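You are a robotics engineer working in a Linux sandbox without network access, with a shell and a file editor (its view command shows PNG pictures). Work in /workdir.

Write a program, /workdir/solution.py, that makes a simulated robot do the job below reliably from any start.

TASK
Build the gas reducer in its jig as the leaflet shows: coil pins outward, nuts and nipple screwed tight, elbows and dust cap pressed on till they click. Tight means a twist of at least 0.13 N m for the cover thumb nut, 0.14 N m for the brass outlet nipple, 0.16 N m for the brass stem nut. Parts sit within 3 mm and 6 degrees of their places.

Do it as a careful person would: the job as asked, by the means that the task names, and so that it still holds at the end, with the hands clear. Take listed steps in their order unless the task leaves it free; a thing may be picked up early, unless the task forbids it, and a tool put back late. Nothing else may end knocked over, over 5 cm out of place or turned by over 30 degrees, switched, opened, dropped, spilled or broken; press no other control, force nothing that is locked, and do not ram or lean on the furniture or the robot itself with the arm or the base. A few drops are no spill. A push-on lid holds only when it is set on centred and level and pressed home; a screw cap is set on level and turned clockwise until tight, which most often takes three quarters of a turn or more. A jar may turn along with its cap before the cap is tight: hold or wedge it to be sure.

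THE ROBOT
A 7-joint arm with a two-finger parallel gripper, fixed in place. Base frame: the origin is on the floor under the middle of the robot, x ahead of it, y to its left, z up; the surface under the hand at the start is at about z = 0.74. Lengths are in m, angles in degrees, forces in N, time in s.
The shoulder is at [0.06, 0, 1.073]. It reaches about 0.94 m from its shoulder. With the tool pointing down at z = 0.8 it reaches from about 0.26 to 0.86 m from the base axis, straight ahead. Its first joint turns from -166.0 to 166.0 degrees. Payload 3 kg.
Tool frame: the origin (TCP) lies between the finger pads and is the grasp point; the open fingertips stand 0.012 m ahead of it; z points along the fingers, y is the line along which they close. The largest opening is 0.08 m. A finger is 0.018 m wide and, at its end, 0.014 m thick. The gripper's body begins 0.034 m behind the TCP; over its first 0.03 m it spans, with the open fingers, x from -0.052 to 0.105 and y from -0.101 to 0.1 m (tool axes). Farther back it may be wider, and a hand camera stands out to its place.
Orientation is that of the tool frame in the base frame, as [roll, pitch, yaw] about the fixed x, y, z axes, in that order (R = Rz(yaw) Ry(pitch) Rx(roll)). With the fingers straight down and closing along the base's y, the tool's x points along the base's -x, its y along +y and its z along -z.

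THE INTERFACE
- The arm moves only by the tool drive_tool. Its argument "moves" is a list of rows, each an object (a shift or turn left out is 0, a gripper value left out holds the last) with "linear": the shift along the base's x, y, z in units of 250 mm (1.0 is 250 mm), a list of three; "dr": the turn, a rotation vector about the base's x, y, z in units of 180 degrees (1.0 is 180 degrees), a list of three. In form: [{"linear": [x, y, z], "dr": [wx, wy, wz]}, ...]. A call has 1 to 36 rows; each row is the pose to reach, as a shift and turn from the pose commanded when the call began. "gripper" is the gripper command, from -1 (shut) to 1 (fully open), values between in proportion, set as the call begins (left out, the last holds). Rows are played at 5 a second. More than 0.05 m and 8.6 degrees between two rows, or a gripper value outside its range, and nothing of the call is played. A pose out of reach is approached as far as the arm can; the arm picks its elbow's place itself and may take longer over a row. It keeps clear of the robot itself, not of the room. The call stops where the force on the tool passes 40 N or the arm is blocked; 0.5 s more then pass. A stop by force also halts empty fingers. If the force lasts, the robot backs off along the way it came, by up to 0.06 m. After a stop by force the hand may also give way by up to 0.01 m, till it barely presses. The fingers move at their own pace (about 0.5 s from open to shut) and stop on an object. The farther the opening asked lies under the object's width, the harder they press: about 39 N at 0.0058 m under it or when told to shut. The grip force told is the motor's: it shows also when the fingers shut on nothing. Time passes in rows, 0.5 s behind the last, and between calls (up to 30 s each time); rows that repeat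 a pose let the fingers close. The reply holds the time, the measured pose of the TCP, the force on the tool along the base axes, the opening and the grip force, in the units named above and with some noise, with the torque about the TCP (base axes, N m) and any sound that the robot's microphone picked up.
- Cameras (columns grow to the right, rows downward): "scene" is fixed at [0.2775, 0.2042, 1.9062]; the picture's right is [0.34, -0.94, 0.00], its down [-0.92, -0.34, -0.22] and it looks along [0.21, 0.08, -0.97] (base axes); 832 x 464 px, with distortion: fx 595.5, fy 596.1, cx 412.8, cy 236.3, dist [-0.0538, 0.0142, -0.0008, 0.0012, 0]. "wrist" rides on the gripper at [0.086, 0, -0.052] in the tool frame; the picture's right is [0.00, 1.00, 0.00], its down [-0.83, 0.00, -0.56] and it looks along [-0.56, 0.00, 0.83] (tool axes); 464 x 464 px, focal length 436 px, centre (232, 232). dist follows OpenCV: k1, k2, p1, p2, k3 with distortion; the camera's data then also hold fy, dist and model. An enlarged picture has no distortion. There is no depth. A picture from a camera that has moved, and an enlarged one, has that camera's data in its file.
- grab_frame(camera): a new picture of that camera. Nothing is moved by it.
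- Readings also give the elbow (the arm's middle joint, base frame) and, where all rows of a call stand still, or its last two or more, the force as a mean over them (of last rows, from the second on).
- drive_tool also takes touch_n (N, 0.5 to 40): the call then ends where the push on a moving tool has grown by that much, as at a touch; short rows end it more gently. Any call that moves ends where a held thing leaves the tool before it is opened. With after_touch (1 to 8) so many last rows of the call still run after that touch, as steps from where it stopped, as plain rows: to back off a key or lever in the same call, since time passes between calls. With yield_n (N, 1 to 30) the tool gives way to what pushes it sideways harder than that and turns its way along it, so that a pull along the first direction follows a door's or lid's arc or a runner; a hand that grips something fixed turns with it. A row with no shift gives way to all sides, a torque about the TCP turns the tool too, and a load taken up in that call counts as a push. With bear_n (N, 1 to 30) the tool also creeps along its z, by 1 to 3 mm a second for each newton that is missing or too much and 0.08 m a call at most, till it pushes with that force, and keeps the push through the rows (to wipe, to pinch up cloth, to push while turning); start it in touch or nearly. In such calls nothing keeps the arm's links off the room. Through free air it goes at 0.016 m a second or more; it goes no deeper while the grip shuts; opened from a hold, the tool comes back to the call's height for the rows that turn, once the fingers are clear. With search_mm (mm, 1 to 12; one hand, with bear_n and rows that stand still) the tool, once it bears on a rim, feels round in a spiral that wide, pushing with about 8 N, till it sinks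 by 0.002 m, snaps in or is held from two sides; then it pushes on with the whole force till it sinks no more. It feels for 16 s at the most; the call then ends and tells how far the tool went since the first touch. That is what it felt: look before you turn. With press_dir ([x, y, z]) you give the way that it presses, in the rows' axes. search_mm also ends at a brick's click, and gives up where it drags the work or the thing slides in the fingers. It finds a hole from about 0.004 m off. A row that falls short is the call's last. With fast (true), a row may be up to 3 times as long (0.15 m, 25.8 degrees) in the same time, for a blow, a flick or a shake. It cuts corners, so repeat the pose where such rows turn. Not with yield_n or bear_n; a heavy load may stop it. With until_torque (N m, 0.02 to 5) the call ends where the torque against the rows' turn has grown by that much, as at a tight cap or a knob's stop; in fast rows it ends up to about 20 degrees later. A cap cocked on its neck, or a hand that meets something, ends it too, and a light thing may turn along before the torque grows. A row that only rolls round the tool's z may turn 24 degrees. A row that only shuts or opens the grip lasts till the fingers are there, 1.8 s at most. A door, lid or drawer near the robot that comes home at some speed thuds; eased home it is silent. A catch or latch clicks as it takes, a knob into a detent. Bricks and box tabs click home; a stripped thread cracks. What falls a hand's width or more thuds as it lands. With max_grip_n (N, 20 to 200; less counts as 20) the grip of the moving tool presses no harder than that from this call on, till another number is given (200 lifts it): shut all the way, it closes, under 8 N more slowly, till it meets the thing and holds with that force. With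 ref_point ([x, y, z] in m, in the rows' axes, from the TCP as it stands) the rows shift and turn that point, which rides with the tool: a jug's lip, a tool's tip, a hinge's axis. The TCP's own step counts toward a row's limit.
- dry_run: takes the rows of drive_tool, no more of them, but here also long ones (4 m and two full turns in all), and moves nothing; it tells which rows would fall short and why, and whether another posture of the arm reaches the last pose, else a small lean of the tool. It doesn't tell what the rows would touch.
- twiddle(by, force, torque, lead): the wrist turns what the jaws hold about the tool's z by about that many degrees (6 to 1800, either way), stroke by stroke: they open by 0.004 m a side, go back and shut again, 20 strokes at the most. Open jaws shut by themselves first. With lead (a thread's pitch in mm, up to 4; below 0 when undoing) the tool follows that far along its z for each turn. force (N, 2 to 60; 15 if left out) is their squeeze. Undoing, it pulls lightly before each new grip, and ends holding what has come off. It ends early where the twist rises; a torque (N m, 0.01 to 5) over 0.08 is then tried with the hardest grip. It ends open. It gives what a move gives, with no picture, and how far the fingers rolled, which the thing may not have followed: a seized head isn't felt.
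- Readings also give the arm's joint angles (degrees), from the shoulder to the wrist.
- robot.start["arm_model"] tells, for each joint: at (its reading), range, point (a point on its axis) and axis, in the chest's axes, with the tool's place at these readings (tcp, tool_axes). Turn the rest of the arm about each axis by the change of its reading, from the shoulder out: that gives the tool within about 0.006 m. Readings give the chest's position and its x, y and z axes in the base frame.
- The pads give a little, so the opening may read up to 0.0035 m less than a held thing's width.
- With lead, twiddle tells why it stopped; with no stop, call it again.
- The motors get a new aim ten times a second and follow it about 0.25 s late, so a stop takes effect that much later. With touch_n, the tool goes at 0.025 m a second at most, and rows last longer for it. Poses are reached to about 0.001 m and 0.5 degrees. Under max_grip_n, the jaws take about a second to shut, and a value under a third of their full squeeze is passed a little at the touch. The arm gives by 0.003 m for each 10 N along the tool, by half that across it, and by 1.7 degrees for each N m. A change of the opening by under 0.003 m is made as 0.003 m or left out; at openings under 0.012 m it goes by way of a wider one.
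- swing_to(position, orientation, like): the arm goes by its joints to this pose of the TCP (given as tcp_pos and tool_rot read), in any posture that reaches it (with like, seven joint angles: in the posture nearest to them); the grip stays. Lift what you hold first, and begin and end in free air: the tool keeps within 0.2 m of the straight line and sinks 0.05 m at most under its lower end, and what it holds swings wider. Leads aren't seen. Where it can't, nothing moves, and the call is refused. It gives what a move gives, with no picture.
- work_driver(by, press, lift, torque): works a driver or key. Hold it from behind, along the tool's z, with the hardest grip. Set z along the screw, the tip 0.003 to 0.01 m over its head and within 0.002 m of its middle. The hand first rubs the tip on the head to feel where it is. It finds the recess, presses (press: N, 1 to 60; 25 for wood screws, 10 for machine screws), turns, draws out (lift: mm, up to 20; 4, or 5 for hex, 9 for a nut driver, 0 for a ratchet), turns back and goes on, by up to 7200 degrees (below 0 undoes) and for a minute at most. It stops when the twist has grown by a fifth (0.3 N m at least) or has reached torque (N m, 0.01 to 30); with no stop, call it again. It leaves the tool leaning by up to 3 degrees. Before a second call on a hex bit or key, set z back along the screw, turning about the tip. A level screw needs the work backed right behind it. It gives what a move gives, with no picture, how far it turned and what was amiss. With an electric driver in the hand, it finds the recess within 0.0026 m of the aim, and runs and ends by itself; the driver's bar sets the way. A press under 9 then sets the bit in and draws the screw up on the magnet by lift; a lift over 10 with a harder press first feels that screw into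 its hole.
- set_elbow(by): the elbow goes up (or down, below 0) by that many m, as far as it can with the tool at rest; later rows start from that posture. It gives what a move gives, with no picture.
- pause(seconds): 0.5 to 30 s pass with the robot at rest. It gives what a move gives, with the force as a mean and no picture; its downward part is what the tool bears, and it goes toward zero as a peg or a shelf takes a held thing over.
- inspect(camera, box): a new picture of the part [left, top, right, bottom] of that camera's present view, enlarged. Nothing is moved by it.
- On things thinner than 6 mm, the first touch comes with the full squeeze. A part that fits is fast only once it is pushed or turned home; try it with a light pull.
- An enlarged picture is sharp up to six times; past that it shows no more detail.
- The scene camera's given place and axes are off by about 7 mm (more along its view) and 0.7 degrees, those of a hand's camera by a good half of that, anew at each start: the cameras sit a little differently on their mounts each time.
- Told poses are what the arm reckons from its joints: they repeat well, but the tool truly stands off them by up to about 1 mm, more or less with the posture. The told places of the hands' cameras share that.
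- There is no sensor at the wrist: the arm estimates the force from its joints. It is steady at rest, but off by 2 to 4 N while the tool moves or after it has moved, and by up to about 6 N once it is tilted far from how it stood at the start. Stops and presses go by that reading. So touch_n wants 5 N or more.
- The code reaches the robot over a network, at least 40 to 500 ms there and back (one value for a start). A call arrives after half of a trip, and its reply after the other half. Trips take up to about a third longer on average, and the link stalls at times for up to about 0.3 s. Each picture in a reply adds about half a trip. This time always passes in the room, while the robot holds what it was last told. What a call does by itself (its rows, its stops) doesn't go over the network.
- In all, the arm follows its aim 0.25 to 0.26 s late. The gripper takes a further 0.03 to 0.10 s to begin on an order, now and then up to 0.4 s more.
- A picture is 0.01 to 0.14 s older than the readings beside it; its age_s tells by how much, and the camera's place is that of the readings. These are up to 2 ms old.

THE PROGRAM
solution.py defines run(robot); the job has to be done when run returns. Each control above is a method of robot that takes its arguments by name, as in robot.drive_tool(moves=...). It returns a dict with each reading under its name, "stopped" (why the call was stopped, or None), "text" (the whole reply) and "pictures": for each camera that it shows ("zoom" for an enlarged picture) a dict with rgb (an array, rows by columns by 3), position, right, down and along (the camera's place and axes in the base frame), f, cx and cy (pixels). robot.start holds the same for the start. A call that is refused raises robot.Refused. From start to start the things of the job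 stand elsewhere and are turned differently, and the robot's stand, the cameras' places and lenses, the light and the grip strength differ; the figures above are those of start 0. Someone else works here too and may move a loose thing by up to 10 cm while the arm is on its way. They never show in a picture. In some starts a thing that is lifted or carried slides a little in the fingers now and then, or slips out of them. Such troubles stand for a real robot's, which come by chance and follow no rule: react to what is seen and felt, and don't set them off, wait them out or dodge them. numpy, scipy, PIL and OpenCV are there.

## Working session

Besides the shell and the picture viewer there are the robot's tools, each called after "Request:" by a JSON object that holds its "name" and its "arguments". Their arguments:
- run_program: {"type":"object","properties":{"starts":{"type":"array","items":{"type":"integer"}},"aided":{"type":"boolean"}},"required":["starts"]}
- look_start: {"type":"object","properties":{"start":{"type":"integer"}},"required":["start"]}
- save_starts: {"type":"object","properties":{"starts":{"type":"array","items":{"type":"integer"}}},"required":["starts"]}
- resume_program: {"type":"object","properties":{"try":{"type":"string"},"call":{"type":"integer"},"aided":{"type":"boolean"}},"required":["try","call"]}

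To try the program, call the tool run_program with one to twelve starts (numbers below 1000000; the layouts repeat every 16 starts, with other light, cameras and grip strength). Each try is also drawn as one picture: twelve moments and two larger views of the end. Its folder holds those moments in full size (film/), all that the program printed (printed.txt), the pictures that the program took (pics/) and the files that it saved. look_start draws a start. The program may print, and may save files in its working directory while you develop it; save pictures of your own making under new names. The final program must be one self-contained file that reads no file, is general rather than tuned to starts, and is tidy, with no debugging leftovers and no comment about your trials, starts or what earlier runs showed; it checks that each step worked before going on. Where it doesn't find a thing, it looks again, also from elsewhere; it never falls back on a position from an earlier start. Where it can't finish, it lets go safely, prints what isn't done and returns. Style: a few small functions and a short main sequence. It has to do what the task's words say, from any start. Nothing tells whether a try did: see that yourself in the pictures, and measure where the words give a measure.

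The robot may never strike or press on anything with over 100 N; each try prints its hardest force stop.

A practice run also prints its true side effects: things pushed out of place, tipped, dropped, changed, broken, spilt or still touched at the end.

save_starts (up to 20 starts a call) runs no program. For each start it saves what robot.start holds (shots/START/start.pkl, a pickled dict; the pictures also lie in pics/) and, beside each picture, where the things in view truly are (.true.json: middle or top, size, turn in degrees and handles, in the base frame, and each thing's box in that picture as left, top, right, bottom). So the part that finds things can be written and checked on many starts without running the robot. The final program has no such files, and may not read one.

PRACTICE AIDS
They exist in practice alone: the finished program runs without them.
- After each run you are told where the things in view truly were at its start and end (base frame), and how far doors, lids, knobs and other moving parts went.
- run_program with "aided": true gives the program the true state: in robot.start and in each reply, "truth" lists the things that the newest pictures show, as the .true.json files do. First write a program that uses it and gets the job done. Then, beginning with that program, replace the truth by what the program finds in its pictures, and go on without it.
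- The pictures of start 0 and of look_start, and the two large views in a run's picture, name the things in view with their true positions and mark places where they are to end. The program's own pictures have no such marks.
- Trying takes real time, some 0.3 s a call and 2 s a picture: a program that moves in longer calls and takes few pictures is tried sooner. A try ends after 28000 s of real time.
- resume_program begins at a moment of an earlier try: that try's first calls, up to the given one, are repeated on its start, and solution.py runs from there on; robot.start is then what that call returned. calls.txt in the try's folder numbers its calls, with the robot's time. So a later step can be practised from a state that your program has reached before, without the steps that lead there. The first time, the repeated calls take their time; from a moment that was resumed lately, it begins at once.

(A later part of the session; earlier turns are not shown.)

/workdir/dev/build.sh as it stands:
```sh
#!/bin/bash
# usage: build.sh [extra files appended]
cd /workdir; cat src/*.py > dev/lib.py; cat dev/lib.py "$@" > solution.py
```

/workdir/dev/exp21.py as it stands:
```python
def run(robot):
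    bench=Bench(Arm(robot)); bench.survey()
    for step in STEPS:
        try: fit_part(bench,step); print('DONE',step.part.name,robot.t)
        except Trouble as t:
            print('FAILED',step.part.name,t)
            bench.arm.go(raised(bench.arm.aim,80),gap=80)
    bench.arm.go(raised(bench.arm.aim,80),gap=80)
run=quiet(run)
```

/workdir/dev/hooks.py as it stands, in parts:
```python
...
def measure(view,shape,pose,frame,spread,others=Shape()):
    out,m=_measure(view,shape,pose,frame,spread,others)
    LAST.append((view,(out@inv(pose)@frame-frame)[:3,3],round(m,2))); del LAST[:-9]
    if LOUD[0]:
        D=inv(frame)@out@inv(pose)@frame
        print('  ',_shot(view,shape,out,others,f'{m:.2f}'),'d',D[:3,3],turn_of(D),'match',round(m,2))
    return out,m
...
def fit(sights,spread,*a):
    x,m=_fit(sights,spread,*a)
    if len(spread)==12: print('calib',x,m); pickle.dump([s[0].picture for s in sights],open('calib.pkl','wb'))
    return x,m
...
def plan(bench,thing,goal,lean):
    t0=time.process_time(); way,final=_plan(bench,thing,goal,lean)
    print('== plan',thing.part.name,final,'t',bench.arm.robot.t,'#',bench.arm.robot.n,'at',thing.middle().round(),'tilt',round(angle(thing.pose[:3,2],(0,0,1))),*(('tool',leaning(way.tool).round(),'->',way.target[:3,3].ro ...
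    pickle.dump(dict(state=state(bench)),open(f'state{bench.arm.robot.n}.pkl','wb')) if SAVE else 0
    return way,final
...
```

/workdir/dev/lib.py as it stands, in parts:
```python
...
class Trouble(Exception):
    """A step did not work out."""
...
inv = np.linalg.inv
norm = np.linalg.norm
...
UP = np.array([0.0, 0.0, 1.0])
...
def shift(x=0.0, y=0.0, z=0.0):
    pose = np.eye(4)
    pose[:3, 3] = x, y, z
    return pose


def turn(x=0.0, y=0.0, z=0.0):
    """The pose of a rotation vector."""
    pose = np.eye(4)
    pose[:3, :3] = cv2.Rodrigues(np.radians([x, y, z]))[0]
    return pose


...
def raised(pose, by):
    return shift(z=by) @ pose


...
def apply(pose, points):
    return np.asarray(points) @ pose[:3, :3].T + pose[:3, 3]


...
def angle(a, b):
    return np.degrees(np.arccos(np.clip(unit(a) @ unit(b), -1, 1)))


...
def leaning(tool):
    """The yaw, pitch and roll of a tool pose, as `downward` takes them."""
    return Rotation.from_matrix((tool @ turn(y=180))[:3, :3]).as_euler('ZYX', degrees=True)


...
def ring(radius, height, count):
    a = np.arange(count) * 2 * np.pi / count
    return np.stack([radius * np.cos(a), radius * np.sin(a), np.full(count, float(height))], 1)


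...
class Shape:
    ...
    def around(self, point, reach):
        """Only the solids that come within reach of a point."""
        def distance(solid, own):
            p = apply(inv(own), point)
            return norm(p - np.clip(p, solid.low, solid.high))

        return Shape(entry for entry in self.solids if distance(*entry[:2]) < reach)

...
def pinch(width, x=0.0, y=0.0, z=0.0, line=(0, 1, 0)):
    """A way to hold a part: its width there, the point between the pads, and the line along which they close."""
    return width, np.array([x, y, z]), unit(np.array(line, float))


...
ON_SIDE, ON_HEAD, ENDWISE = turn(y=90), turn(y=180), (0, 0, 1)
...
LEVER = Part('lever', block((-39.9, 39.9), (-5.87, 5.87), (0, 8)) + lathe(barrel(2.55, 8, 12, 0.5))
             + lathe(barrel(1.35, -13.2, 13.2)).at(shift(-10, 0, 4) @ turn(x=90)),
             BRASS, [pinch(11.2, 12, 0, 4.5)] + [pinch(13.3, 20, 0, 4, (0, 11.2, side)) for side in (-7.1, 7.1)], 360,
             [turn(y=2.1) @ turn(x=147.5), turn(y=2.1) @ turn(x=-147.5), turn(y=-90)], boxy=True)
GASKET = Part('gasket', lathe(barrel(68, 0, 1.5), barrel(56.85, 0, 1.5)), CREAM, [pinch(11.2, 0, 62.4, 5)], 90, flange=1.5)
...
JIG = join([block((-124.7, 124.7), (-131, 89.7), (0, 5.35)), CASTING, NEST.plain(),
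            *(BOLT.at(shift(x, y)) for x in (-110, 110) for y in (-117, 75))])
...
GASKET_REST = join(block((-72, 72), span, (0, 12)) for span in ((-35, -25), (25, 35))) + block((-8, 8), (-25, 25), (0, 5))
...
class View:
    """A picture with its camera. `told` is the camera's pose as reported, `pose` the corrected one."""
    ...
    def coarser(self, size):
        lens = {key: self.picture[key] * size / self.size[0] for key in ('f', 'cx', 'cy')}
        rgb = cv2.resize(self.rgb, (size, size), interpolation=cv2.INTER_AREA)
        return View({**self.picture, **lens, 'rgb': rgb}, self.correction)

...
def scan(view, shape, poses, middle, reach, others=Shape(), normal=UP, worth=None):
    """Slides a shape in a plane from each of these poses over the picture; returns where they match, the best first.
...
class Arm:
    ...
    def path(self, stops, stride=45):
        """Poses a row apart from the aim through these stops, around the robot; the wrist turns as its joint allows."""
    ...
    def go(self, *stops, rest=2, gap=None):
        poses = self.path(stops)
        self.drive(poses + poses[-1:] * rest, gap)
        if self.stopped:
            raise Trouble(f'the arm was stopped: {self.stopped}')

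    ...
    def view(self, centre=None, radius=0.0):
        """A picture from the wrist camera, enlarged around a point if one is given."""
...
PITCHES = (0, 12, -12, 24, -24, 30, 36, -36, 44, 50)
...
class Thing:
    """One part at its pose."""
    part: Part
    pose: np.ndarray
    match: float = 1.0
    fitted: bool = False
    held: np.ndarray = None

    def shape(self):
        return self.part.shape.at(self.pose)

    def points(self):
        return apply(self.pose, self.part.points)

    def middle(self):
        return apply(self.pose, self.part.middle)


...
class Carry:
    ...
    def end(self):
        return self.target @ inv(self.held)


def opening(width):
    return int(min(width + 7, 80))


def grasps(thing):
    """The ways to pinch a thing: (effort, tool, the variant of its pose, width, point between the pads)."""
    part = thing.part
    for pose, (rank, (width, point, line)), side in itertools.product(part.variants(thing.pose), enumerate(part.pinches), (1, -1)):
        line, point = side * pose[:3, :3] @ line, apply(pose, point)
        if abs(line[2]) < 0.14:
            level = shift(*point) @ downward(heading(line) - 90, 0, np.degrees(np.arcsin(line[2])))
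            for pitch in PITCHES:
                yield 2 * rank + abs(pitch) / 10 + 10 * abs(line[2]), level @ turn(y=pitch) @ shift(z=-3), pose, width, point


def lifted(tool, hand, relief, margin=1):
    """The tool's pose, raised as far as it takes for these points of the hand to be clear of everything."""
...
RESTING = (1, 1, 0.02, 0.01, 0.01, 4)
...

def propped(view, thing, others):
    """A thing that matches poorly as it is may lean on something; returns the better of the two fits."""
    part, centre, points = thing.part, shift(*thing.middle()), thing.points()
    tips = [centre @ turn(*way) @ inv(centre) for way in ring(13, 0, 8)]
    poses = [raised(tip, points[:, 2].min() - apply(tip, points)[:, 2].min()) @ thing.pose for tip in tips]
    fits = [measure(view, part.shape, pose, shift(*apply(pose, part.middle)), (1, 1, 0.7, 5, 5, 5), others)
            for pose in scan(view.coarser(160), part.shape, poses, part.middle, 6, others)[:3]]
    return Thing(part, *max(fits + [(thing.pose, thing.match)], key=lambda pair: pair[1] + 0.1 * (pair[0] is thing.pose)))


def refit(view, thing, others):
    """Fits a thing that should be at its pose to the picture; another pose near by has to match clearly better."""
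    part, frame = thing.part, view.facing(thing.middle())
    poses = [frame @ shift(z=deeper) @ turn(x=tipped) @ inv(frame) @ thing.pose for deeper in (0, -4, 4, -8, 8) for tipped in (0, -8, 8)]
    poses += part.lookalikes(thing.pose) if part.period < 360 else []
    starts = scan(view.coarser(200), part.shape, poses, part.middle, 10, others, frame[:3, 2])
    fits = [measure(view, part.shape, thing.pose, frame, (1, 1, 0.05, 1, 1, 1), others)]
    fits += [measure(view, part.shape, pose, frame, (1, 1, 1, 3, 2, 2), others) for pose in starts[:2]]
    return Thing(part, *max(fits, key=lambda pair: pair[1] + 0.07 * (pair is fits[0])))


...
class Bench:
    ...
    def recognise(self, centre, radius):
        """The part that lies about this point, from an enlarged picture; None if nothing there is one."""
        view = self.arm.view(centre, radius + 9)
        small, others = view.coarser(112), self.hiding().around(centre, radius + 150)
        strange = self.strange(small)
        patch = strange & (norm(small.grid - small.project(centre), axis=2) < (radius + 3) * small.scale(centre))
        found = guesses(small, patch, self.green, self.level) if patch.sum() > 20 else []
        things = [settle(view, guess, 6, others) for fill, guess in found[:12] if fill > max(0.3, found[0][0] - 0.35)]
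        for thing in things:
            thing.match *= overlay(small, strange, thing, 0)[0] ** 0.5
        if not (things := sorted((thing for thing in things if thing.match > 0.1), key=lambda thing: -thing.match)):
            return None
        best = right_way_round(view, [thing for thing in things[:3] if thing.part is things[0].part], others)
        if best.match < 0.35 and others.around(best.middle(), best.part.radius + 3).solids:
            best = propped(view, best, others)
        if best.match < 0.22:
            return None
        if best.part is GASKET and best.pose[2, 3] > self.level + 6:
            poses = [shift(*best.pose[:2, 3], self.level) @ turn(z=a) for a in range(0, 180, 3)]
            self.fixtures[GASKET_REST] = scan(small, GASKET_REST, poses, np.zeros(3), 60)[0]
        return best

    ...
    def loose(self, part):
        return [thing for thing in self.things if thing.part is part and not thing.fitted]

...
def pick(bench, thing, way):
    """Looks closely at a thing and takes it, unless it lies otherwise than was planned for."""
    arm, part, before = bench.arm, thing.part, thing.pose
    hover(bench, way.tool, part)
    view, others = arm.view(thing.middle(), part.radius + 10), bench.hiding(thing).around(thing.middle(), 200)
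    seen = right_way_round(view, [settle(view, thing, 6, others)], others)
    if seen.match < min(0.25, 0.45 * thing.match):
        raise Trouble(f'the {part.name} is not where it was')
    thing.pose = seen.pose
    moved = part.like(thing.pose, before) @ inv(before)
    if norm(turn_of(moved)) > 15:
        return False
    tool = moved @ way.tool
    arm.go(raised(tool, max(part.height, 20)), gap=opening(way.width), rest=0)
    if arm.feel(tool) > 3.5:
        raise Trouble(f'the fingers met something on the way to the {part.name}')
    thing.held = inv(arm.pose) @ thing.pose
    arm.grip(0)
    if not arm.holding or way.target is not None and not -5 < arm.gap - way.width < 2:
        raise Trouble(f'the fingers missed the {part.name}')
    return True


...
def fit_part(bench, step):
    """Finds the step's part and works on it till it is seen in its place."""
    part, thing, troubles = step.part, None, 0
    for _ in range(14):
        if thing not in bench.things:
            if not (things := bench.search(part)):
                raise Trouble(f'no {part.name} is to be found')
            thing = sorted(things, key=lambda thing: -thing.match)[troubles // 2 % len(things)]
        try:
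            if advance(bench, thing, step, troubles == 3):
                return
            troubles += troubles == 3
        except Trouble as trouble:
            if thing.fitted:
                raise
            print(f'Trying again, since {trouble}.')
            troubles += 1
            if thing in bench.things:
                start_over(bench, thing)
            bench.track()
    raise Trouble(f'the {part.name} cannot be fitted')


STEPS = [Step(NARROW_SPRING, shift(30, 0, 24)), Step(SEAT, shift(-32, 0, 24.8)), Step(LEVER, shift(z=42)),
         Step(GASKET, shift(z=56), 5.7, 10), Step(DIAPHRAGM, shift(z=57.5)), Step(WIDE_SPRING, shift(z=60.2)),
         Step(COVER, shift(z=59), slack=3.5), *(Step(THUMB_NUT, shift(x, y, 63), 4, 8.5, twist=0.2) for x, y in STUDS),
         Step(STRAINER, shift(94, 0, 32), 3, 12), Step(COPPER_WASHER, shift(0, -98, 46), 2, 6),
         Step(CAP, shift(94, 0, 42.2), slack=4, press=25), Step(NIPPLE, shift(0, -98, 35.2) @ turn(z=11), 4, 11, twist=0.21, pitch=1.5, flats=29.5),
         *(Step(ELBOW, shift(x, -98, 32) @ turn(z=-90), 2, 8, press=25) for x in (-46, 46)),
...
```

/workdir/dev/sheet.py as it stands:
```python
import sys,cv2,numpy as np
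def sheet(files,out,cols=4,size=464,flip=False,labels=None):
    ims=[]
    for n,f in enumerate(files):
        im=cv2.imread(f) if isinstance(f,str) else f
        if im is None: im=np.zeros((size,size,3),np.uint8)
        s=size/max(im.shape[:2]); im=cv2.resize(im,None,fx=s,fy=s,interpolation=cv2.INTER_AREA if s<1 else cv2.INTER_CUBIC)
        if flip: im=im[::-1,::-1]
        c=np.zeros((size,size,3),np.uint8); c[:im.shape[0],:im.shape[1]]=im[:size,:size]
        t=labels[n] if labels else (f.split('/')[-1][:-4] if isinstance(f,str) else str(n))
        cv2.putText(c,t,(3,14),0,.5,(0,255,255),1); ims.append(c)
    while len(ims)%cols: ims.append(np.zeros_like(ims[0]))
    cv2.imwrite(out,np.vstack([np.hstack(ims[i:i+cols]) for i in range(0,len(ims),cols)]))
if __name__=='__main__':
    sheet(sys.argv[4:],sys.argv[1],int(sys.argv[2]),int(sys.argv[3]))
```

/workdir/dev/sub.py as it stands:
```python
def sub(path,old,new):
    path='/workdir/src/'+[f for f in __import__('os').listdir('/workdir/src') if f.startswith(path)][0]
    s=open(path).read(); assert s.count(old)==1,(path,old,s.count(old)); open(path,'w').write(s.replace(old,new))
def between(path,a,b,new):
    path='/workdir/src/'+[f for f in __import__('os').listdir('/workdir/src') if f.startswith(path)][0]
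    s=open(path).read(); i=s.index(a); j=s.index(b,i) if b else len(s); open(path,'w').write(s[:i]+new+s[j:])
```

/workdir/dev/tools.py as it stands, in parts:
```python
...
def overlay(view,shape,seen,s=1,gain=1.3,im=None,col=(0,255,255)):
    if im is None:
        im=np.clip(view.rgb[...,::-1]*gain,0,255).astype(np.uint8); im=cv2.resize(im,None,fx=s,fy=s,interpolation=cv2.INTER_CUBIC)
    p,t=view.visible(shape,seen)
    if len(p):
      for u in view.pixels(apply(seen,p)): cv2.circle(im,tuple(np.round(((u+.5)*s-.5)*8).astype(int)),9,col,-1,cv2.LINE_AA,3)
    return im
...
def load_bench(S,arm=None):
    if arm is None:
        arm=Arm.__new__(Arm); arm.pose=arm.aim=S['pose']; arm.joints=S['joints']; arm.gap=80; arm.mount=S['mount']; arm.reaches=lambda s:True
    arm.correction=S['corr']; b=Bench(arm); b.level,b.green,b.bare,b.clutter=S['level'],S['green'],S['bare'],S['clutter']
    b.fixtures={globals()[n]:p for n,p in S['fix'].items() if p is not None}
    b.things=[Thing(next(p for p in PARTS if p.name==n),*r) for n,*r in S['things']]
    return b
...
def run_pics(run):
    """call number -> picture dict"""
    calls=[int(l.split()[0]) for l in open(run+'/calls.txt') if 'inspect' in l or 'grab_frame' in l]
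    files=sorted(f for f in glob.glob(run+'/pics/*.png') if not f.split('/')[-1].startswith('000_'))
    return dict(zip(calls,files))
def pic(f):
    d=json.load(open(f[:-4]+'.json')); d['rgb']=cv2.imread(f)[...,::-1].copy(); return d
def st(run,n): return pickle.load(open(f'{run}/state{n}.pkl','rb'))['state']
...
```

```bash
cd /workdir && sed -n '53,104p;186,203p;541,572p' runs/025_start82/log.txt | cut -c1-200
```

```text
Trying again, since injected slip.
    #127 set_e {'by': 0.2} t 286.9 [553.4  42.1 871.1] F [0.5, 1.2, 0.1] gap 79.9 0.0 j [  47   18  -37  133  -11   42 -101] out of reach, approached as far as the arm can: row 1
 rec m34 [577.  70.] 42 ('lever', 0.48, 'tilt', 147) 4.5
   m35 d [ 0. -0.  0.] [ 0.   -0.    0.02] match 0.51
== plan lever False t 302.6 # 133 at [576.  68. 745.] tilt 147 NO WAY
== rough [148.   3.  -0.] w 14 e 3.5 cpu 6
   m36 look d [-0.3  0.5 -0. ] match 0.47
   m37 d [-0.    0.   -0.01] [-0. -0. -0.] match 0.48
   m38 d [ 0.09  0.21 -0.01] [-0.   -0.    0.55] match 0.33
   m39 d [ 0.29  0.5  -0.  ] [-0.   -0.    0.04] match 0.41
   m40 d [ 0.08  0.2  -0.  ] [-0.   -0.    0.57] match 0.27
    #138 drive {'touch_n': 8} t 320.8 [554.   82.9 753.3] F [0.7, 0.1, 0.9] gap 20.7 0.0 j [  19   30   -8  136    8   12 -144] 
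    #139 drive {'gripper': -1.0} t 322.1 [554.   82.9 753.4] F [0.3, 0.5, 1.4] gap 13.3 23.8 j [  20   30   -8  135    8   13 -143] 
    #141 drive {'touch_n': 8} t 330.2 [723.3 -43.9 756.2] F [0.3, 0.0, 1.2] gap 13.3 23.9 j [ 17  50 -22  97  27  39 -80] 
 rec m41 [712. -67.] 42 ('lever', 0.55, 'tilt', 147) 3.0
== plan lever False t 336.2 # 147 at [711. -67. 745.] tilt 147 tool [60. 36.  0.] -> [712. -72. 779.] [ 73. -52.  -0.] w 13.3 e 12.3 cpu 8.3
   m42 look d [ 0.3  0.7 -0. ] match 0.45
   m43 d [ 0.16 -0.03 -0.  ] [ 0.   -0.   -0.06] match 0.45
   m44 d [ 0.17 -0.04 -0.  ] [ 0.   -0.   -0.06] match 0.36
   m45 d [-0.  0. -0.] [ 0. -0. -0.] match 0.45
   m46 d [ 0.39 -0.25 -0.  ] [0.   0.   0.63] match 0.22
    #151 drive {'touch_n': 8} t 357.7 [723.1 -48.2 755.4] F [0.9, 1.8, 0.7] gap 19.7 0.1 j [ 30  66 -37  76   6  66 -58] 
    #152 drive {'gripper': -1.0} t 359.0 [723.1 -48.1 755.7] F [0.1, 2.0, 3.4] gap 11.2 23.9 j [ 30  67 -37  76   6  67 -58] 
   m47 hand d [13.3  1.   1.4] [4.1 3.1 5. ] drift [0. 0. 0.] matches [0.   0.15 0.23 0.26]
    #156 drive {'touch_n': 8} t 366.7 [711.1 -70.3 810.8] F [-0.2, 0.5, 0.7] gap 11.2 24.3 j [ -17   47   -1   94   63   68 -139] 
  lowered True off [ 0.2  0.  -1.1] z 38.8
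    #159 set_e {'by': 0.2} t 369.6 [711.  -70.3 835.2] F [0.8, -1.6, 0.9] gap 20.1 0.1 j [ -18   44   -1   95   63   68 -138] out of reach, approached as far as the arm can: row 1
== plan lever False t 369.6 # 160 at [710. -66. 779.] tilt 90 tool [105.  44.  -0.] -> [699. 180. 759.] [114. -46.  -0.] w 11.2 e 11.9 cpu 0.6
    #161 set_e {'by': 0.2} t 371.5 [711.  -70.3 835.2] F [0.8, -1.5, 0.9] gap 20.1 0.0 j [ -18   44   -1   95   63   68 -138] out of reach, approached as far as the arm can: row 1
   m48 look d [ 3.3  0.9 -0. ] match 0.22
   m49 d [-0.6   0.35 -0.  ] [ -0.    -0.   -11.74] match 0.39
   m50 d [-0.45 -0.11 -0.  ] [ 0.   -0.   -2.99] match 0.26
   m51 d [-1.53  0.47 -0.  ] [-0.   -0.   -9.32] match 0.41
   m52 d [-0.79  0.34  0.  ] [-0.   -0.   -5.58] match 0.3
== plan lever False t 376.6 # 163 at [714. -65. 779.] tilt 90 NO WAY
== rough [-23.   2.  -0.] w 11 e 0.6 cpu 8
   m53 look d [ 0.1 -0.2 -0. ] match 0.49
   m54 d [-0. -0. -0.] [-0.    0.    0.02] match 0.48
   m55 d [-0.06  0.02 -0.  ] [-0.    0.   -0.28] match 0.46
   m56 d [ 0.02 -0.01 -0.  ] [-0.  -0.  -0.4] match 0.51
   m57 d [ 0.23  0.59 -0.  ] [-0.   -0.   -0.64] match 0.45
    #169 drive {'touch_n': 8} t 397.8 [714.9 -67.5 820.2] F [-0.1, 1.4, 0.6] gap 17.0 0.2 j [ 29  48 -40  98  40  51  -3] 
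    #170 drive {'gripper': -1.0} t 399.1 [714.9 -67.5 820.4] F [0.0, 1.4, 1.0] gap 7.1 23.9 j [ 29  48 -40  98  40  51  -3] 
    #171 set_e {'by': 0.2} t 400.4 [715.  -67.4 820.4] F [-0.8, 2.0, 1.3] gap 7.1 23.8 j [ 13  42 -21  99  21  45   7] out of reach, approached as far as the arm can: row 1
    #174 drive {'touch_n': 8} t 414.1 [ 31.  615.2 820.8] F [-0.2, 0.6, 3.7] gap 7.1 23.8 j [ 76  34  17 112 -16  36 -17] 
 rec m58 [ 31. 629.] 23 ('lever', 0.39, 'tilt', 90) 4.2
== plan lever False t 419.5 # 180 at [ 33. 615. 779.] tilt 90 tool [28. 50. -0.] -> [699. 180. 759.] [ 99. -40.  -0.] w 11.2 e 11.8 cpu 0.6
   m59 look d [-0.1  0.7 -0. ] match 0.47
   m60 d [-0.01 -0.01 -0.  ] [-0.    0.    0.15] match 0.54
   m61 d [-0. -0. -0.] [-0.    0.    0.09] match 0.47
   m62 d [-0.03  0.06 -0.  ] [-0.   0.  -0.4] match 0.42
   m63 d [-0.    0.03 -0.  ] [-0.    0.   -0.53] match 0.37
== plan gasket True t 657.7 # 275 at [198. 539. 752.] tilt 0 tool [125.   0.   0.] -> [425. 423. 801.] [135.   0.   0.] w 11.2 e 0.1 cpu 0.2
   m110 look d [-0.2  0.6 -0. ] match 0.73
    #280 drive {'touch_n': 8} t 670.4 [248.4 575.6 758.9] F [0.5, 2.3, 1.3] gap 17.7 0.0 j [ 59  40  12 112 -17  29 -42] 
    #281 drive {'gripper': -1.0} t 671.6 [248.4 575.5 758.9] F [0.5, 2.3, 1.4] gap 10.5 23.5 j [ 59  40  12 112 -17  29 -42] 
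    #282 drive {} t 673.7 [301.1 558.4 870.9] F [1.3, 1.0, 0.3] gap 0.0 19.3 j [ 50  27  17 114 -12  40 -52] stopped in row 6: the held thing left the tool; the commanded pose is now the measured one
Trying again, since the part slipped out of the fingers.
 rec m111 [209. 535.] 95 ('gasket', 0.31, 'tilt', 0) 4.9
 rec m112 [260. 587.] 19 None 1.3
   m113 d [ 0.09 -0.06 -0.01] [ 0. -0.  0.] match 0.5
== plan gasket True t 689.6 # 291 at [222. 553. 752.] tilt 0 tool [129.   0.   0.] -> [425. 423. 801.] [135.   0.   0.] w 11.2 e 0.1 cpu 0.2
   m114 look d [ 1.1 -1.7 -0. ] match 0.23
    #295 drive {'touch_n': 8} t 699.9 [271.3 591.8 758.7] F [0.9, 1.7, 2.3] gap 18.0 0.0 j [ 53  44  17 106 -22  33 -46] 
    #296 drive {'gripper': -1.0} t 701.1 [271.6 591.9 758.8] F [0.6, 1.8, 1.5] gap 0.0 19.0 j [ 53  44  17 106 -22  33 -45] 
Trying again, since the fingers missed the gasket.
 rec m115 [209. 536.] 94 ('gasket', 0.34, 'tilt', 0) 4.9
 rec m116 [262. 580.] 25 None 1.6
   m117 d [ 0.02 -0.11  0.  ] [ 0.   -0.    0.01] match 0.5
== plan gasket True t 717.4 # 305 at [222. 553. 752.] tilt 0 tool [129.  -0.  -0.] -> [425. 423. 801.] [135.   0.   0.] w 11.2 e 0.0 cpu 0.2
== plan coil True t 2731.0 # 842 at [274. 287. 758.] tilt 0 tool [-8. -0. -0.] -> [352. 495. 784.] [136.   0.   0.] w 36 e 2.0 cpu 0.2
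   m253 look d [0.5 0.8 0. ] match 0.69
   m254 d [-0.    0.    0.01] [-0.  0.  0.] match 0.69
   m255 d [ 0.64 -0.1   0.  ] [-0.   0.   0.2] match 0.51
   m256 d [ 0.76 -0.06  0.01] [-0.    0.    0.23] match 0.62
   m257 d [ 0.76 -0.1   0.  ] [-0.    0.    0.25] match 0.44
   m258 d [-0.05  0.02 -0.  ] [-0.  -0.   0.1] match 0.41
   m259 d [ 0.64 -0.08 -0.  ] [-0.    0.    0.16] match 0.46
    #846 drive {'touch_n': 8} t 2750.2 [268.9 288.6 776.3] F [1.0, 0.7, 0.7] gap 42.8 0.2 j [ 75  15 -13 160  33   6  38] 
    #847 drive {'gripper': -1.0} t 2751.6 [269.  288.8 776.3] F [1.3, 0.8, 0.8] gap 35.7 24.2 j [ 76  15 -14 160  33   7  38] 
DROP coil at [269. 289. 896.] in jig [ -17. -205.  157.]
    #850 drive {'gripper': 1.0} t 2756.6 [269.  289.4 895.9] F [0.5, 1.3, 1.2] gap 79.9 0.2 j [ 89  -9 -34 155 -16  46  77] heard: thud, thud, thud
Trying again, since injected slip.
    #853 set_e {'by': 0.2} t 2759.7 [269.1 288.3 946.9] F [-0.8, 1.3, 0.2] gap 79.9 0.0 j [ 87 -17 -31 153 -18  56  79] out of reach, approached as far as the arm can: row 1
 rec m260 [175. 477.] 23 None 1.4
 rec m261 [175. 476.] 23 None 1.4
 rec m262 [251. 530.] 32 ('lever', 0.37, 'tilt', 10) 9.6
   m263 changes []
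    #865 set_e {'by': 0.2} t 2789.2 [ 563.5  199.  1060.2] F [1.3, 1.6, 1.0] gap 79.9 0.1 j [ 56  13 -37 104   7  84  -5] out of reach, approached as far as the arm can: row 1
   m264 changes [(256, 0), (306, 96), (198, 92)]
   m265 tumbled [377. 306. 809.] -> [-6.  0. 19.] tilt 0 match 0.00 cpu 13.5
   m266 tumbled [363. 361. 829.] -> [-6.  0. 19.] tilt 0 match 0.00 cpu 26.4
   m267 tumbled [416. 346. 817.] -> [-6.  0. 19.] tilt 0 match 0.00 cpu 27.7
 rec m268 [174. 477.] 23 None 4.3
   m269 d [-0.05 -0.04 -0.  ] [ 0.   -0.    0.02] match 0.44
   m270 changes []
   m271 changes []
 rec m272 [1045.  274.] 13 None 1.2
 rec m273 [175. 476.] 22 None 1.9
FAILED coil no coil is to be found
== plan steel washer True t 3057.1 # 995 at [575. 212. 769.] tilt 0 tool [114.  -0.  -0.] -> [352. 495. 825.] [121.   0.   0.] w 24 e 0.1 cpu 0.4
   m274 look d [-1.   1.3 -0. ] match 0.66
```

```bash
cd /workdir && python3 dev/sheet.py /tmp/s.png 4 464 runs/025_start82/m{111,114,260,262,268,047,048,053}.jpg; ls runs/025_start82/film | tail -3
```

```text
09_2264s.png
10_2955s.png
11_3525s.png
```

View /tmp/s.png

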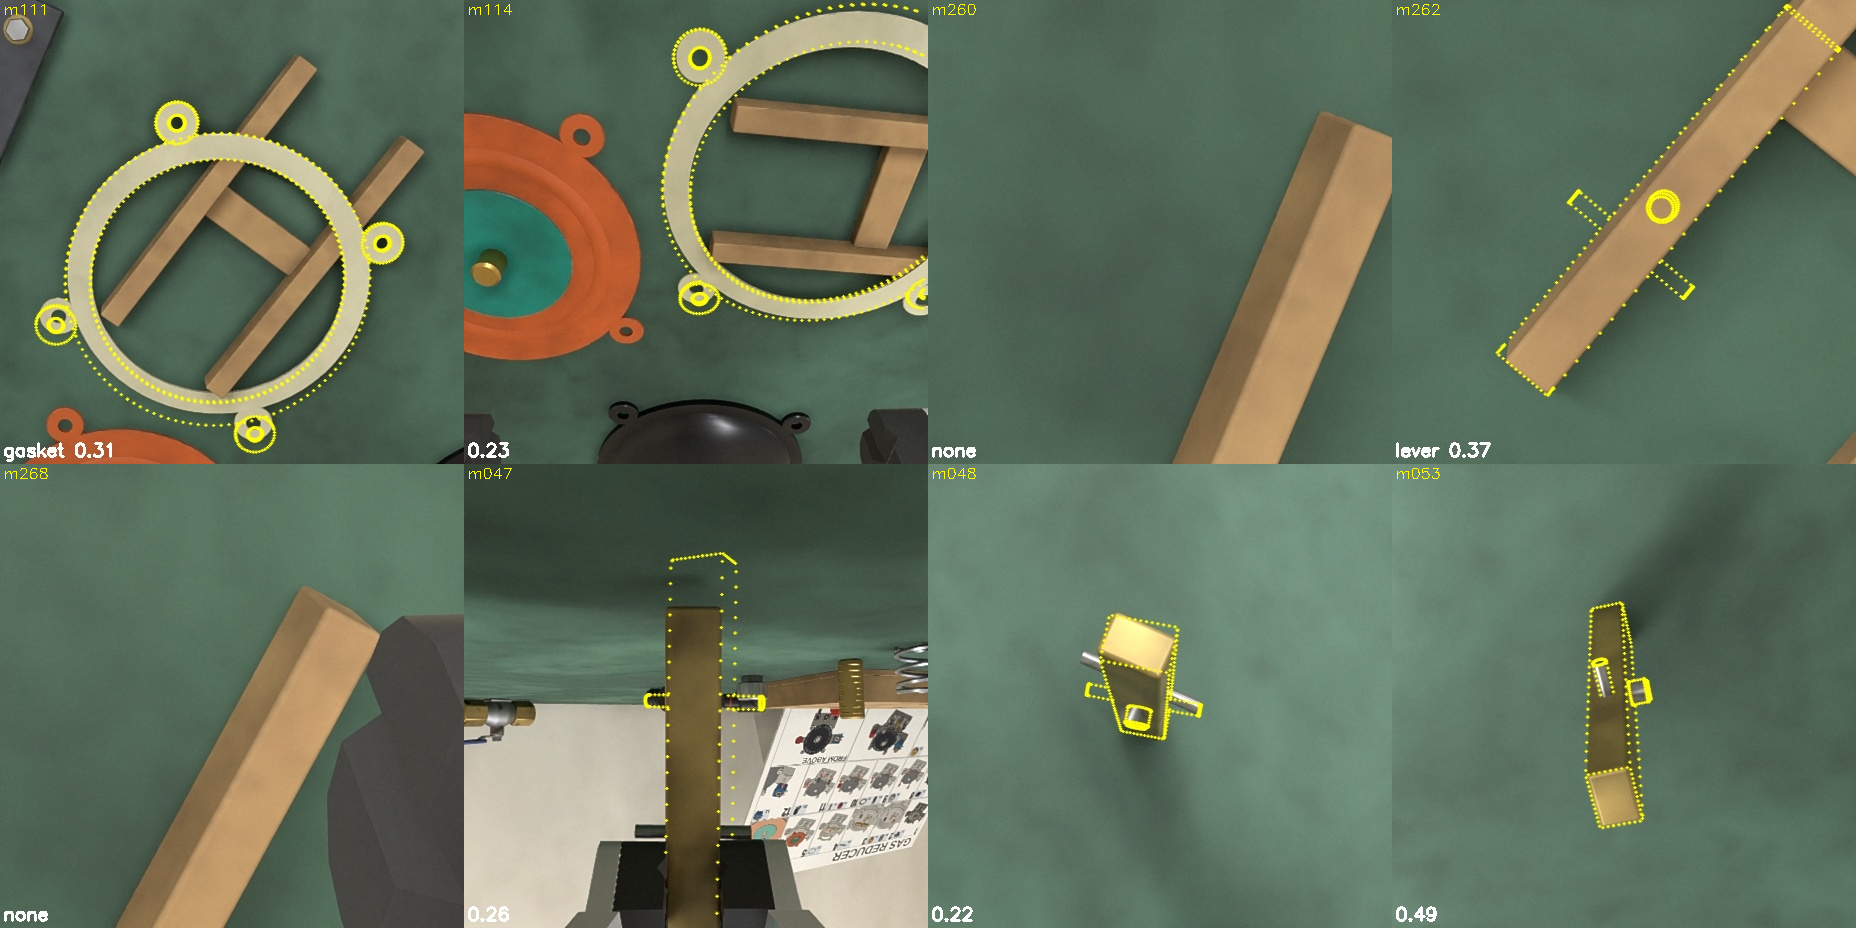

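```bash
cd /workdir && python3 - <<'E'
import sys; sys.path.insert(0,'dev')
from sub import *
between('g','def propped(','def refit(','''def propped(view, thing, others, level):
    """A thing that matches poorly as it is may lean on something; returns the better of the two fits."""
    part, centre, points = thing.part, shift(*thing.middle()), thing.points()
    tips = [centre @ turn(*way) @ inv(centre) for way in ring(min(13, 520 / part.radius), 0, 8)]
    poses = [raised(tip, level - apply(tip, points)[:, 2].min()) @ thing.pose for tip in tips]
    fits = [measure(view, part.shape, pose, shift(*apply(pose, part.middle)), (1, 1, 0.7, 5, 5, 5), others)
            for pose in scan(view.coarser(160), part.shape, poses, part.middle, 6, others)[:3]]
    return Thing(part, *max(fits + [(thing.pose, thing.match)], key=lambda pair: pair[1] + 0.1 * (pair[0] is thing.pose)))


''')
sub('g','''        if best.match < 0.35 and others.around(best.middle(), best.part.radius + 3).solids:
            best = propped(view, best, others)
''','''        crowded = others.around(best.middle(), best.part.radius + 3).solids
        if best.match < (0.45 if best.part.flange else 0.35 if crowded else 0):
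            best = propped(view, best, others, self.level)
''')
sub('f','''    held: np.ndarray = None

    def shape''','''    held: np.ndarray = None
    tried: list = field(default_factory=list)

    def shape''')
sub('f','''    """One part at its pose."""''','''    """One part at its pose. `held` is its pose in the fingers, and `tried` are tool poses that failed to take it."""''')
sub('f','''            for pitch in PITCHES:
                yield 2 * rank + abs(pitch) / 10 + 10 * abs(line[2]), level @ turn(y=pitch) @ shift(z=-3), pose, width, point
''','''            for pitch in PITCHES:
                tool = level @ turn(y=pitch) @ shift(z=-3)
                failures = sum(norm((tool - old)[:3] * (25, 25, 25, 1)) < 14 for old in thing.tried)
                yield 2 * rank + abs(pitch) / 10 + 10 * abs(line[2]) + 2 * failures, tool, pose, width, point
''')
sub('h','''    arm.go(raised(tool, max(part.height, 20)), gap=opening(way.width), rest=0)
''','''    thing.tried.append(tool)
    arm.go(raised(tool, max(part.height, 20)), gap=opening(way.width), rest=0)
''')
sub('h','''        raise Trouble(f'the fingers missed the {part.name}')
''','''        raise Trouble(f'the fingers missed the {part.name}')
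    thing.tried.clear()
''')
sub('h','''    part, thing, troubles = step.part, None, 0
    for _ in range(14):''','''    part, thing, troubles, tried = step.part, None, 0, []
    for _ in range(24):''')
sub('h','''% len(things)]
''','''% len(things)]
            thing.tried = tried
''')
sub('c','''[pinch(11.2, 12, 0, 4.5)] + [pinch(13.3, 20, 0, 4, (0, 11.2, side)) for side in (-7.1, 7.1)], 360,
             [turn(y=2.1) @ turn(x=147.5), turn(y=2.1) @ turn(x=-147.5), turn(y=-90)], boxy=True)''','''[pinch(11.2, 12, 0, 4.5), *(pinch(13.3, 20, 0, 4, (0, 11.2, z)) for z in (-7.1, 7.1)),
                     pinch(11.2, 28, 0, 4), pinch(11.2, -28, 0, 4), pinch(8, 28, 0, 4, ENDWISE), pinch(8, -28, 0, 4, ENDWISE)],
             360, [turn(y=2.1) @ turn(x=147.5), turn(y=2.1) @ turn(x=-147.5), turn(y=-90), ON_SIDE], boxy=True)''')
E
bash dev/build.sh dev/hooks.py dev/exp21.py
cat > dev/t5.py <<'E'
import sys,time; sys.path.insert(0,'/workdir/dev')
from tools import *
r='runs/025_start82'
for n in (115,133,147,160,163,180,183,198,201,216,219,234,248,261):
    S=st(r,n); b=load_bench(S); th=b.loose(LEVER)[0]; t0=time.time()
    way,final=plan(b,th,b.fixtures[JIG]@STEPS[2].place,25)
    print(n,th.middle().round(),'x',th.pose[:3,0],'z',th.pose[:3,2],final,*(('tool',leaning(way.tool).round(),'->',way.target[:3,3].round(),'x',way.target[:3,0],leaning(way.end()).round(),way.width,apply(inv(way.held),(0,0,0)).round(),'e %.1f'%way.effort) if way else ('NO WAY',)),'%.1f'%(time.time()-t0))
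E
python3 dev/t5.py
```

```text
115 [545.  30. 745.] x [ 0.53 -0.85 -0.  ] z [ 0. -0.  1.] True tool [122.  -0.   0.] -> [425. 423. 781.] x [ 0.71 -0.71  0.  ] [135.   0.   0.] 11.2 [12. -0. 14.] e 1.6 0.4
133 [576.  68. 745.] x [ 0.85 -0.53 -0.04] z [-0.31 -0.44 -0.84] False NO WAY 0.3
147 [711. -67. 745.] x [0.5  0.87 0.04] z [-0.45  0.29 -0.84] False tool [60. 36.  0.] -> [712. -72. 779.] x [ 0. -0.  1.] [ 73. -52.  -0.] 13.3 [22. -4. -3.] e 12.3 10.7
160 [710. -66. 779.] x [ 0. -0.  1.] z [-0.26  0.97  0.  ] False tool [105.  44.  -0.] -> [699. 180. 759.] x [ 0.4  -0.92 -0.  ] [114. -46.  -0.] 11.2 [14.  0. 16.] e 11.9 0.6
163 [714. -65. 779.] x [ 0. -0. -1.] z [ 0.14  0.99 -0.  ] False tool [82. 50. -0.] -> [699. 180. 759.] x [-0.63  0.78  0.  ] [129. -40.  -0.] 11.2 [-30.  -0.  13.] e 19.1 8.9
180 [ 33. 615. 779.] x [-0. -0.  1.] z [0.89 0.46 0.  ] False tool [28. 50. -0.] -> [699. 180. 759.] x [ 0.15 -0.99 -0.  ] [ 99. -40.  -0.] 11.2 [14.  0. 17.] e 11.8 0.7
183 [ 29. 614. 779.] x [-0. -0. -1.] z [-0.88 -0.48  0.  ] False tool [-151.   44.    0.] -> [636. 158. 759.] x [-0.81  0.59  0.  ] [144. -46.  -0.] 11.2 [-30.  -0.  16.] e 21.2 9.1
198 [714. -67. 779.] x [-0. -0. -1.] z [ 1.   -0.02 -0.  ] False tool [-1.  0. -0.] -> [708. -72. 779.] x [ 0.  0. -1.] [75. -0.  0.] 11.2 [-31.  -0.   4.] e 8.4 9.2
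201 [710. -66. 779.] x [ 0. -0. -1.] z [-1.    0.01 -0.  ] False tool [-0. -0. -0.] -> [712. -60. 779.] x [-0. -0. -1.] [75.  0.  0.] 11.2 [-31.   0.   4.] e 8.4 8.9
216 [ 30. 613. 779.] x [-0.  0.  1.] z [-0.88 -0.47 -0.  ] False tool [-152.   44.    0.] -> [636. 158. 759.] x [ 0.63 -0.78 -0.  ] [129. -46.  -0.] 11.2 [14.  0. 16.] e 13.1 0.7
219 [ 30. 613. 779.] x [ 0. -0. -1.] z [-0.86 -0.51 -0.  ] False tool [-149.    0.    0.] -> [ 35. 611. 779.] x [-0.  0. -1.] [150.  -0.   0.] 11.2 [-31.   0.   4.] e 8.3 8.9
234 [ 29. 614. 779.] x [ 0.  0. -1.] z [-0.49 -0.87 -0.  ] False tool [-120.   -0.    0.] -> [ 35. 611. 779.] x [-0.  0. -1.] [150.  -0.   0.] 11.2 [-31.  -0.   4.] e 8.6 9.2
248 [710. -67. 779.] x [ 0. -0. -1.] z [-0.03 -1.    0.  ] False tool [-92.  50.   0.] -> [699. 180. 759.] x [-0.63  0.78  0.  ] [129. -40.  -0.] 11.2 [-30.  -0.  13.] e 19.6 7.1
261 [ 692. -109.  745.] x [-0.13  0.99 -0.04] z [ 0.54  0.04 -0.84] False tool [97. 44. -0.] -> [708. -72. 779.] x [-0. -0.  1.] [107. -48.   0.] 13.3 [22.  5. -4.] e 15.4 9.1
```

```bash
cd /workdir && cat > dev/t6.py <<'E'
import sys,time; sys.path.insert(0,'/workdir/dev')
from tools import *
r='runs/025_start82'; P=run_pics(r)
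S=st(r,291); ims=[]
for n0,n1 in ((282,291),(296,305),(310,319)):
    b=load_bench(S); g=b.loose(GASKET)[0]; b.things.remove(g); b.fixtures.pop(GASKET_REST,None)
    f=[f for c,f in P.items() if n0<c<n1 and 'zoom' in f][0]; v=View(pic(f),S['corr']); b.arm.pose=v.told@inv(S['mount']); b.arm.view=lambda c,rad:v
    t0=time.time(); t=b.recognise(np.array([209,535,b.level+8]),95)
    print(f,t.part.name,t.match,t.middle(),b.level,angle(t.pose[:3,2],UP),t.points()[:,2].min(),time.time()-t0, GASKET_REST in b.fixtures)
    im=overlay(v,t.part.shape,inv(v.pose)@t.pose)
    if GASKET_REST in b.fixtures: im=overlay(v,GASKET_REST,inv(v.pose)@b.fixtures[GASKET_REST],im=im,col=(255,0,0))
    ims.append(im); b.things.append(t)
    for k in range(3):
        way,final=plan(b,t,raised(b.fixtures[JIG]@STEPS[3].place,5.7),25); print('  ',final,way and (way.tool[:3,3],leaning(way.tool),leaning(way.end()),way.effort))
        if way: t.tried.append(way.tool)
cv2.imwrite('/tmp/s.png',np.hstack(ims))
E
sed -i 's/^from tools import \*$/from tools import *\nimport tools/' dev/t6.py; python3 dev/t6.py
```

```text
Traceback (most recent call last):
  File "/workdir/dev/t6.py", line 10, in <module>
    print(f,t.part.name,t.match,t.middle(),b.level,angle(t.pose[:3,2],UP),t.points()[:,2].min(),time.time()-t0, GASKET_REST in b.fixtures)
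            ^^^^^^
AttributeError: 'NoneType' object has no attribute 'part'
```

```bash
cd /workdir && sed -n '280,310p' runs/025_start82/calls.txt | cut -c1-100; python3 - <<'E'
import sys; sys.path.insert(0,'dev')
from tools import *
r='runs/025_start82'; P=run_pics(r); print(len(P), len(glob.glob(r+'/pics/*.png')), [(c,f[-14:]) for c,f in P.items() if 280<c<310])
E
ls runs/025_start82/pics | sed -n '1,12p'
```

```text
280 670.4 s drive_tool
281 671.6 s drive_tool
282 673.7 s drive_tool
283 674.9 s drive_tool
284 675.8 s drive_tool
285 680.0 s drive_tool
286 680.2 s grab_frame
287 680.5 s inspect
288 685.7 s inspect
289 689.6 s drive_tool
290 689.8 s grab_frame
291 692.0 s dry_run
292 695.6 s drive_tool
293 695.7 s inspect
294 697.6 s drive_tool
295 699.9 s drive_tool
296 701.1 s drive_tool
297 702.4 s drive_tool
298 703.3 s drive_tool
299 707.1 s drive_tool
300 707.3 s grab_frame
301 707.6 s inspect
302 712.9 s inspect
303 717.4 s drive_tool
304 717.5 s grab_frame
305 719.8 s dry_run
306 723.4 s drive_tool
307 723.6 s inspect
308 725.5 s drive_tool
309 727.9 s drive_tool
310 729.2 s drive_tool
405 407 [(286, '/1095_zoom.png'), (287, '1097_wrist.png'), (288, '/1098_zoom.png'), (290, '/1099_zoom.png'), (293, '/1100_zoom.png'), (300, '1102_wrist.png'), (301, '1104_wrist.png'), (302, '1106_wrist.png'), (304, '1108_wrist.png'), (307, '1110_wrist.png')]
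000_scene.json
000_scene.png
000_wrist.json
000_wrist.png
001_wrist.json
001_wrist.png
002_wrist.json
002_wrist.png
004_wrist.json
004_wrist.png
007_wrist.json
007_wrist.png
```

```bash
cd /workdir && sed -i "s#files=sorted(f for f in glob.glob(run+'/pics/\*.png') if not f.split('/')\[-1\].startswith('000_'))#files=sorted((f for f in glob.glob(run+'/pics/*.png') if not f.split('/')[-1].startswith('000_')),key=lambda f:int(f.split('/')[-1].split('_')[0]))#" dev/tools.py && python3 dev/t6.py
```

```text
runs/025_start82/pics/328_zoom.png gasket 0.7668389110072835 [222.06 552.88 746.48] 738.8500161409446 6.06773420391876 738.5479201784733 7.051794528961182 True
   True (array([261.87, 504.76, 753.2 ]), array([39.19, -0.  ,  0.46]), array([45.09, -5.95, -0.17]), np.float64(0.7054743052048807))
   True (array([174.61, 514.09, 760.27]), array([129.23,  -0.  ,   6.05]), array([135.07,   0.64,   0.1 ]), np.float64(1.147724619218586))
   True (array([183.02, 601.49, 754.21]), array([39.19, -0.  ,  0.46]), array([135.06,  -5.88,   0.1 ]), np.float64(1.1539611449789156))
runs/025_start82/pics/343_zoom.png gasket 0.7666467749760938 [222.12 552.99 746.68] 738.8500161409446 6.053516075804199 738.7642409925046 7.016542673110962 True
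   True (array([261.94, 504.86, 753.38]), array([39.19,  0.  ,  0.49]), array([45.09, -5.93, -0.17]), np.float64(0.7079718550321296))
   True (array([174.68, 514.19, 760.45]), array([129.24,  -0.  ,   6.03]), array([135.07,   0.66,   0.1 ]), np.float64(1.1472411833035108))
   True (array([261.94, 504.86, 753.38]), array([-140.81,   -0.  ,   -0.49]), array([135.08,   6.21,   0.1 ]), np.float64(1.4159604154033316))
runs/025_start82/pics/358_zoom.png gasket 0.763965237904143 [222.05 552.69 746.73] 738.8500161409446 6.050839709033458 738.8164532681068 6.8304603099823 True
   True (array([261.85, 504.56, 753.55]), array([39.18, -0.  ,  0.38]), array([45.09, -5.94, -0.17]), np.float64(0.6895155075882615))
   True (array([174.59, 513.91, 760.5 ]), array([129.22,  -0.  ,   6.04]), array([135.07,   0.55,   0.1 ]), np.float64(1.137435600312686))
   True (array([261.85, 504.56, 753.55]), array([-140.82,    0.  ,   -0.38]), array([135.08,   6.21,   0.1 ]), np.float64(1.3881834641330535))
```

View /tmp/s.png

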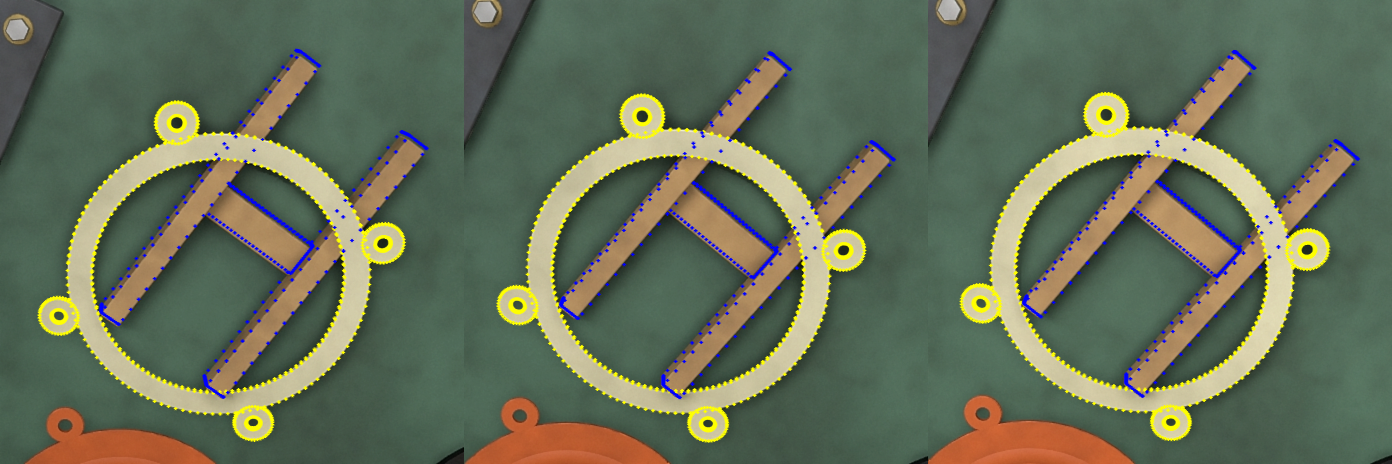

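```bash
cd /workdir && python3 - <<'E'
import sys; sys.path.insert(0,'dev')
from sub import *
sub('g','''    return Thing(part, *max(fits + [(thing.pose, thing.match)], key=lambda pair: pair[1] + 0.1 * (pair[0] is thing.pose)))
''','''    _, flat = measure(view, part.shape, thing.pose, centre, RESTING, others)
    return max([thing] + [Thing(part, *fit) for fit in fits if fit[1] > flat + 0.07], key=lambda thing: thing.match)
''')
sub('g','best.pose[2, 3] > self.level + 6','best.pose[2, 3] > self.level + 3')
E
bash dev/build.sh dev/hooks.py dev/exp21.py; cat dev/recreg.py; grep -h "^ rec" runs/025_start8*/log.txt | grep "cover\|diaphr\|gasket" | awk '{print $6,$7,$8,$9}' | sort | uniq -c | head -50; grep -h "^survey" runs/025*/log.txt | cut -c1-200
```

```text
# regression of recognitions: recreg.py run_dir...
import sys,pickle,time; sys.path.insert(0,'/workdir/dev')
from tools import *
from multiprocessing import Pool
def one_(path):
    d=pickle.load(open(path+'/survey.pkl','rb')); b=load_bench(d['state']); out=[]
    for n,r in enumerate(d['recs']):
        b.things=[Thing(next(p for p in PARTS if p.name==k),p) for k,p in r['things']]; b.arm.pose=r['pose']; b.green=r['green']
        b.arm.view=lambda c,rad:View(r['pic'],b.arm.correction)
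        t=b.recognise(r['centre'],r['radius']); g=r['got']
        same=(t is None)==(g is None) and (t is None or t.part.name==g[0] and norm(t.middle()-apply(g[1],t.part.middle))<2 and norm(turn_of(t.part.like(t.pose,g[1])@inv(g[1])))<10)
        out.append((path,n,same,g and (g[0],round(g[2],2),round(angle(g[1][:3,2],UP))),t and (t.part.name,round(t.match,2),round(angle(t.pose[:3,2],UP)))))
    return out
if __name__=='__main__':
    with Pool(2) as p: R=sum(p.map(one_,sys.argv[1:],1),[])
    for r in R:
        if not r[2]: print(r)
    for part in PARTS:
        m=np.array([(r[3][1],r[4][1]) for r in R if r[2] and r[3] and r[3][0]==part.name])
        if len(m): print(part.name,len(m),'old',m[:,0].mean().round(2),m[:,0].min(),'new',m[:,1].mean().round(2),m[:,1].min())
      1 ('cover', 0.47, 'tilt', 0)
      1 ('cover', 0.48, 'tilt', 0)
      1 ('cover', 0.51, 'tilt', 0)
      1 ('cover', 0.53, 'tilt', 0)
      1 ('cover', 0.54, 'tilt', 0)
      1 ('cover', 0.56, 'tilt', 0)
      1 ('cover', 0.58, 'tilt', 0)
      3 ('diaphragm', 0.67, 'tilt', 0)
      1 ('diaphragm', 0.68, 'tilt', 0)
      2 ('diaphragm', 0.69, 'tilt', 0)
      1 ('diaphragm', 0.7, 'tilt', 0)
      3 ('diaphragm', 0.74, 'tilt', 0)
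      1 ('gasket', 0.31, 'tilt', 0)
      2 ('gasket', 0.33, 'tilt', 0)
      4 ('gasket', 0.34, 'tilt', 0)
      1 ('gasket', 0.35, 'tilt', 0)
      1 ('gasket', 0.67, 'tilt', 0)
      2 ('gasket', 0.68, 'tilt', 0)
      2 ('gasket', 0.69, 'tilt', 0)
      1 ('gasket', 0.72, 'tilt', 0)
      1 ('gasket', 0.73, 'tilt', 0)
      2 ('gasket', 0.77, 'tilt', 0)
      1 ('gasket', 0.78, 'tilt', 0)
      1 82 ('cover', 0.53, 'tilt',
      1 83 ('cover', 0.57, 'tilt',
      1 84 ('cover', 0.6, 'tilt',
survey 180.6 missing [] extra [] weak [('lever', 0.33)]
survey 190.2 missing [] extra [] weak [('narrow spring', 0.3)]
survey 201.0 missing [] extra [] weak []
survey 209.2 missing ['gasket'] extra [] weak [('lever', 0.29), ('wide spring', 0.3), ('narrow spring', 0.34)]
survey 207.7 missing [] extra [] weak []
survey 194.8 missing [] extra [] weak [('narrow spring', 0.29)]
survey 181.5 missing [] extra [] weak [('wide spring', 0.33), ('narrow spring', 0.31)]
survey 208.3 missing [] extra [] weak []
survey 194.8 missing [] extra [] weak [('narrow spring', 0.28)]
survey 195.0 missing ['gasket'] extra [] weak []
```

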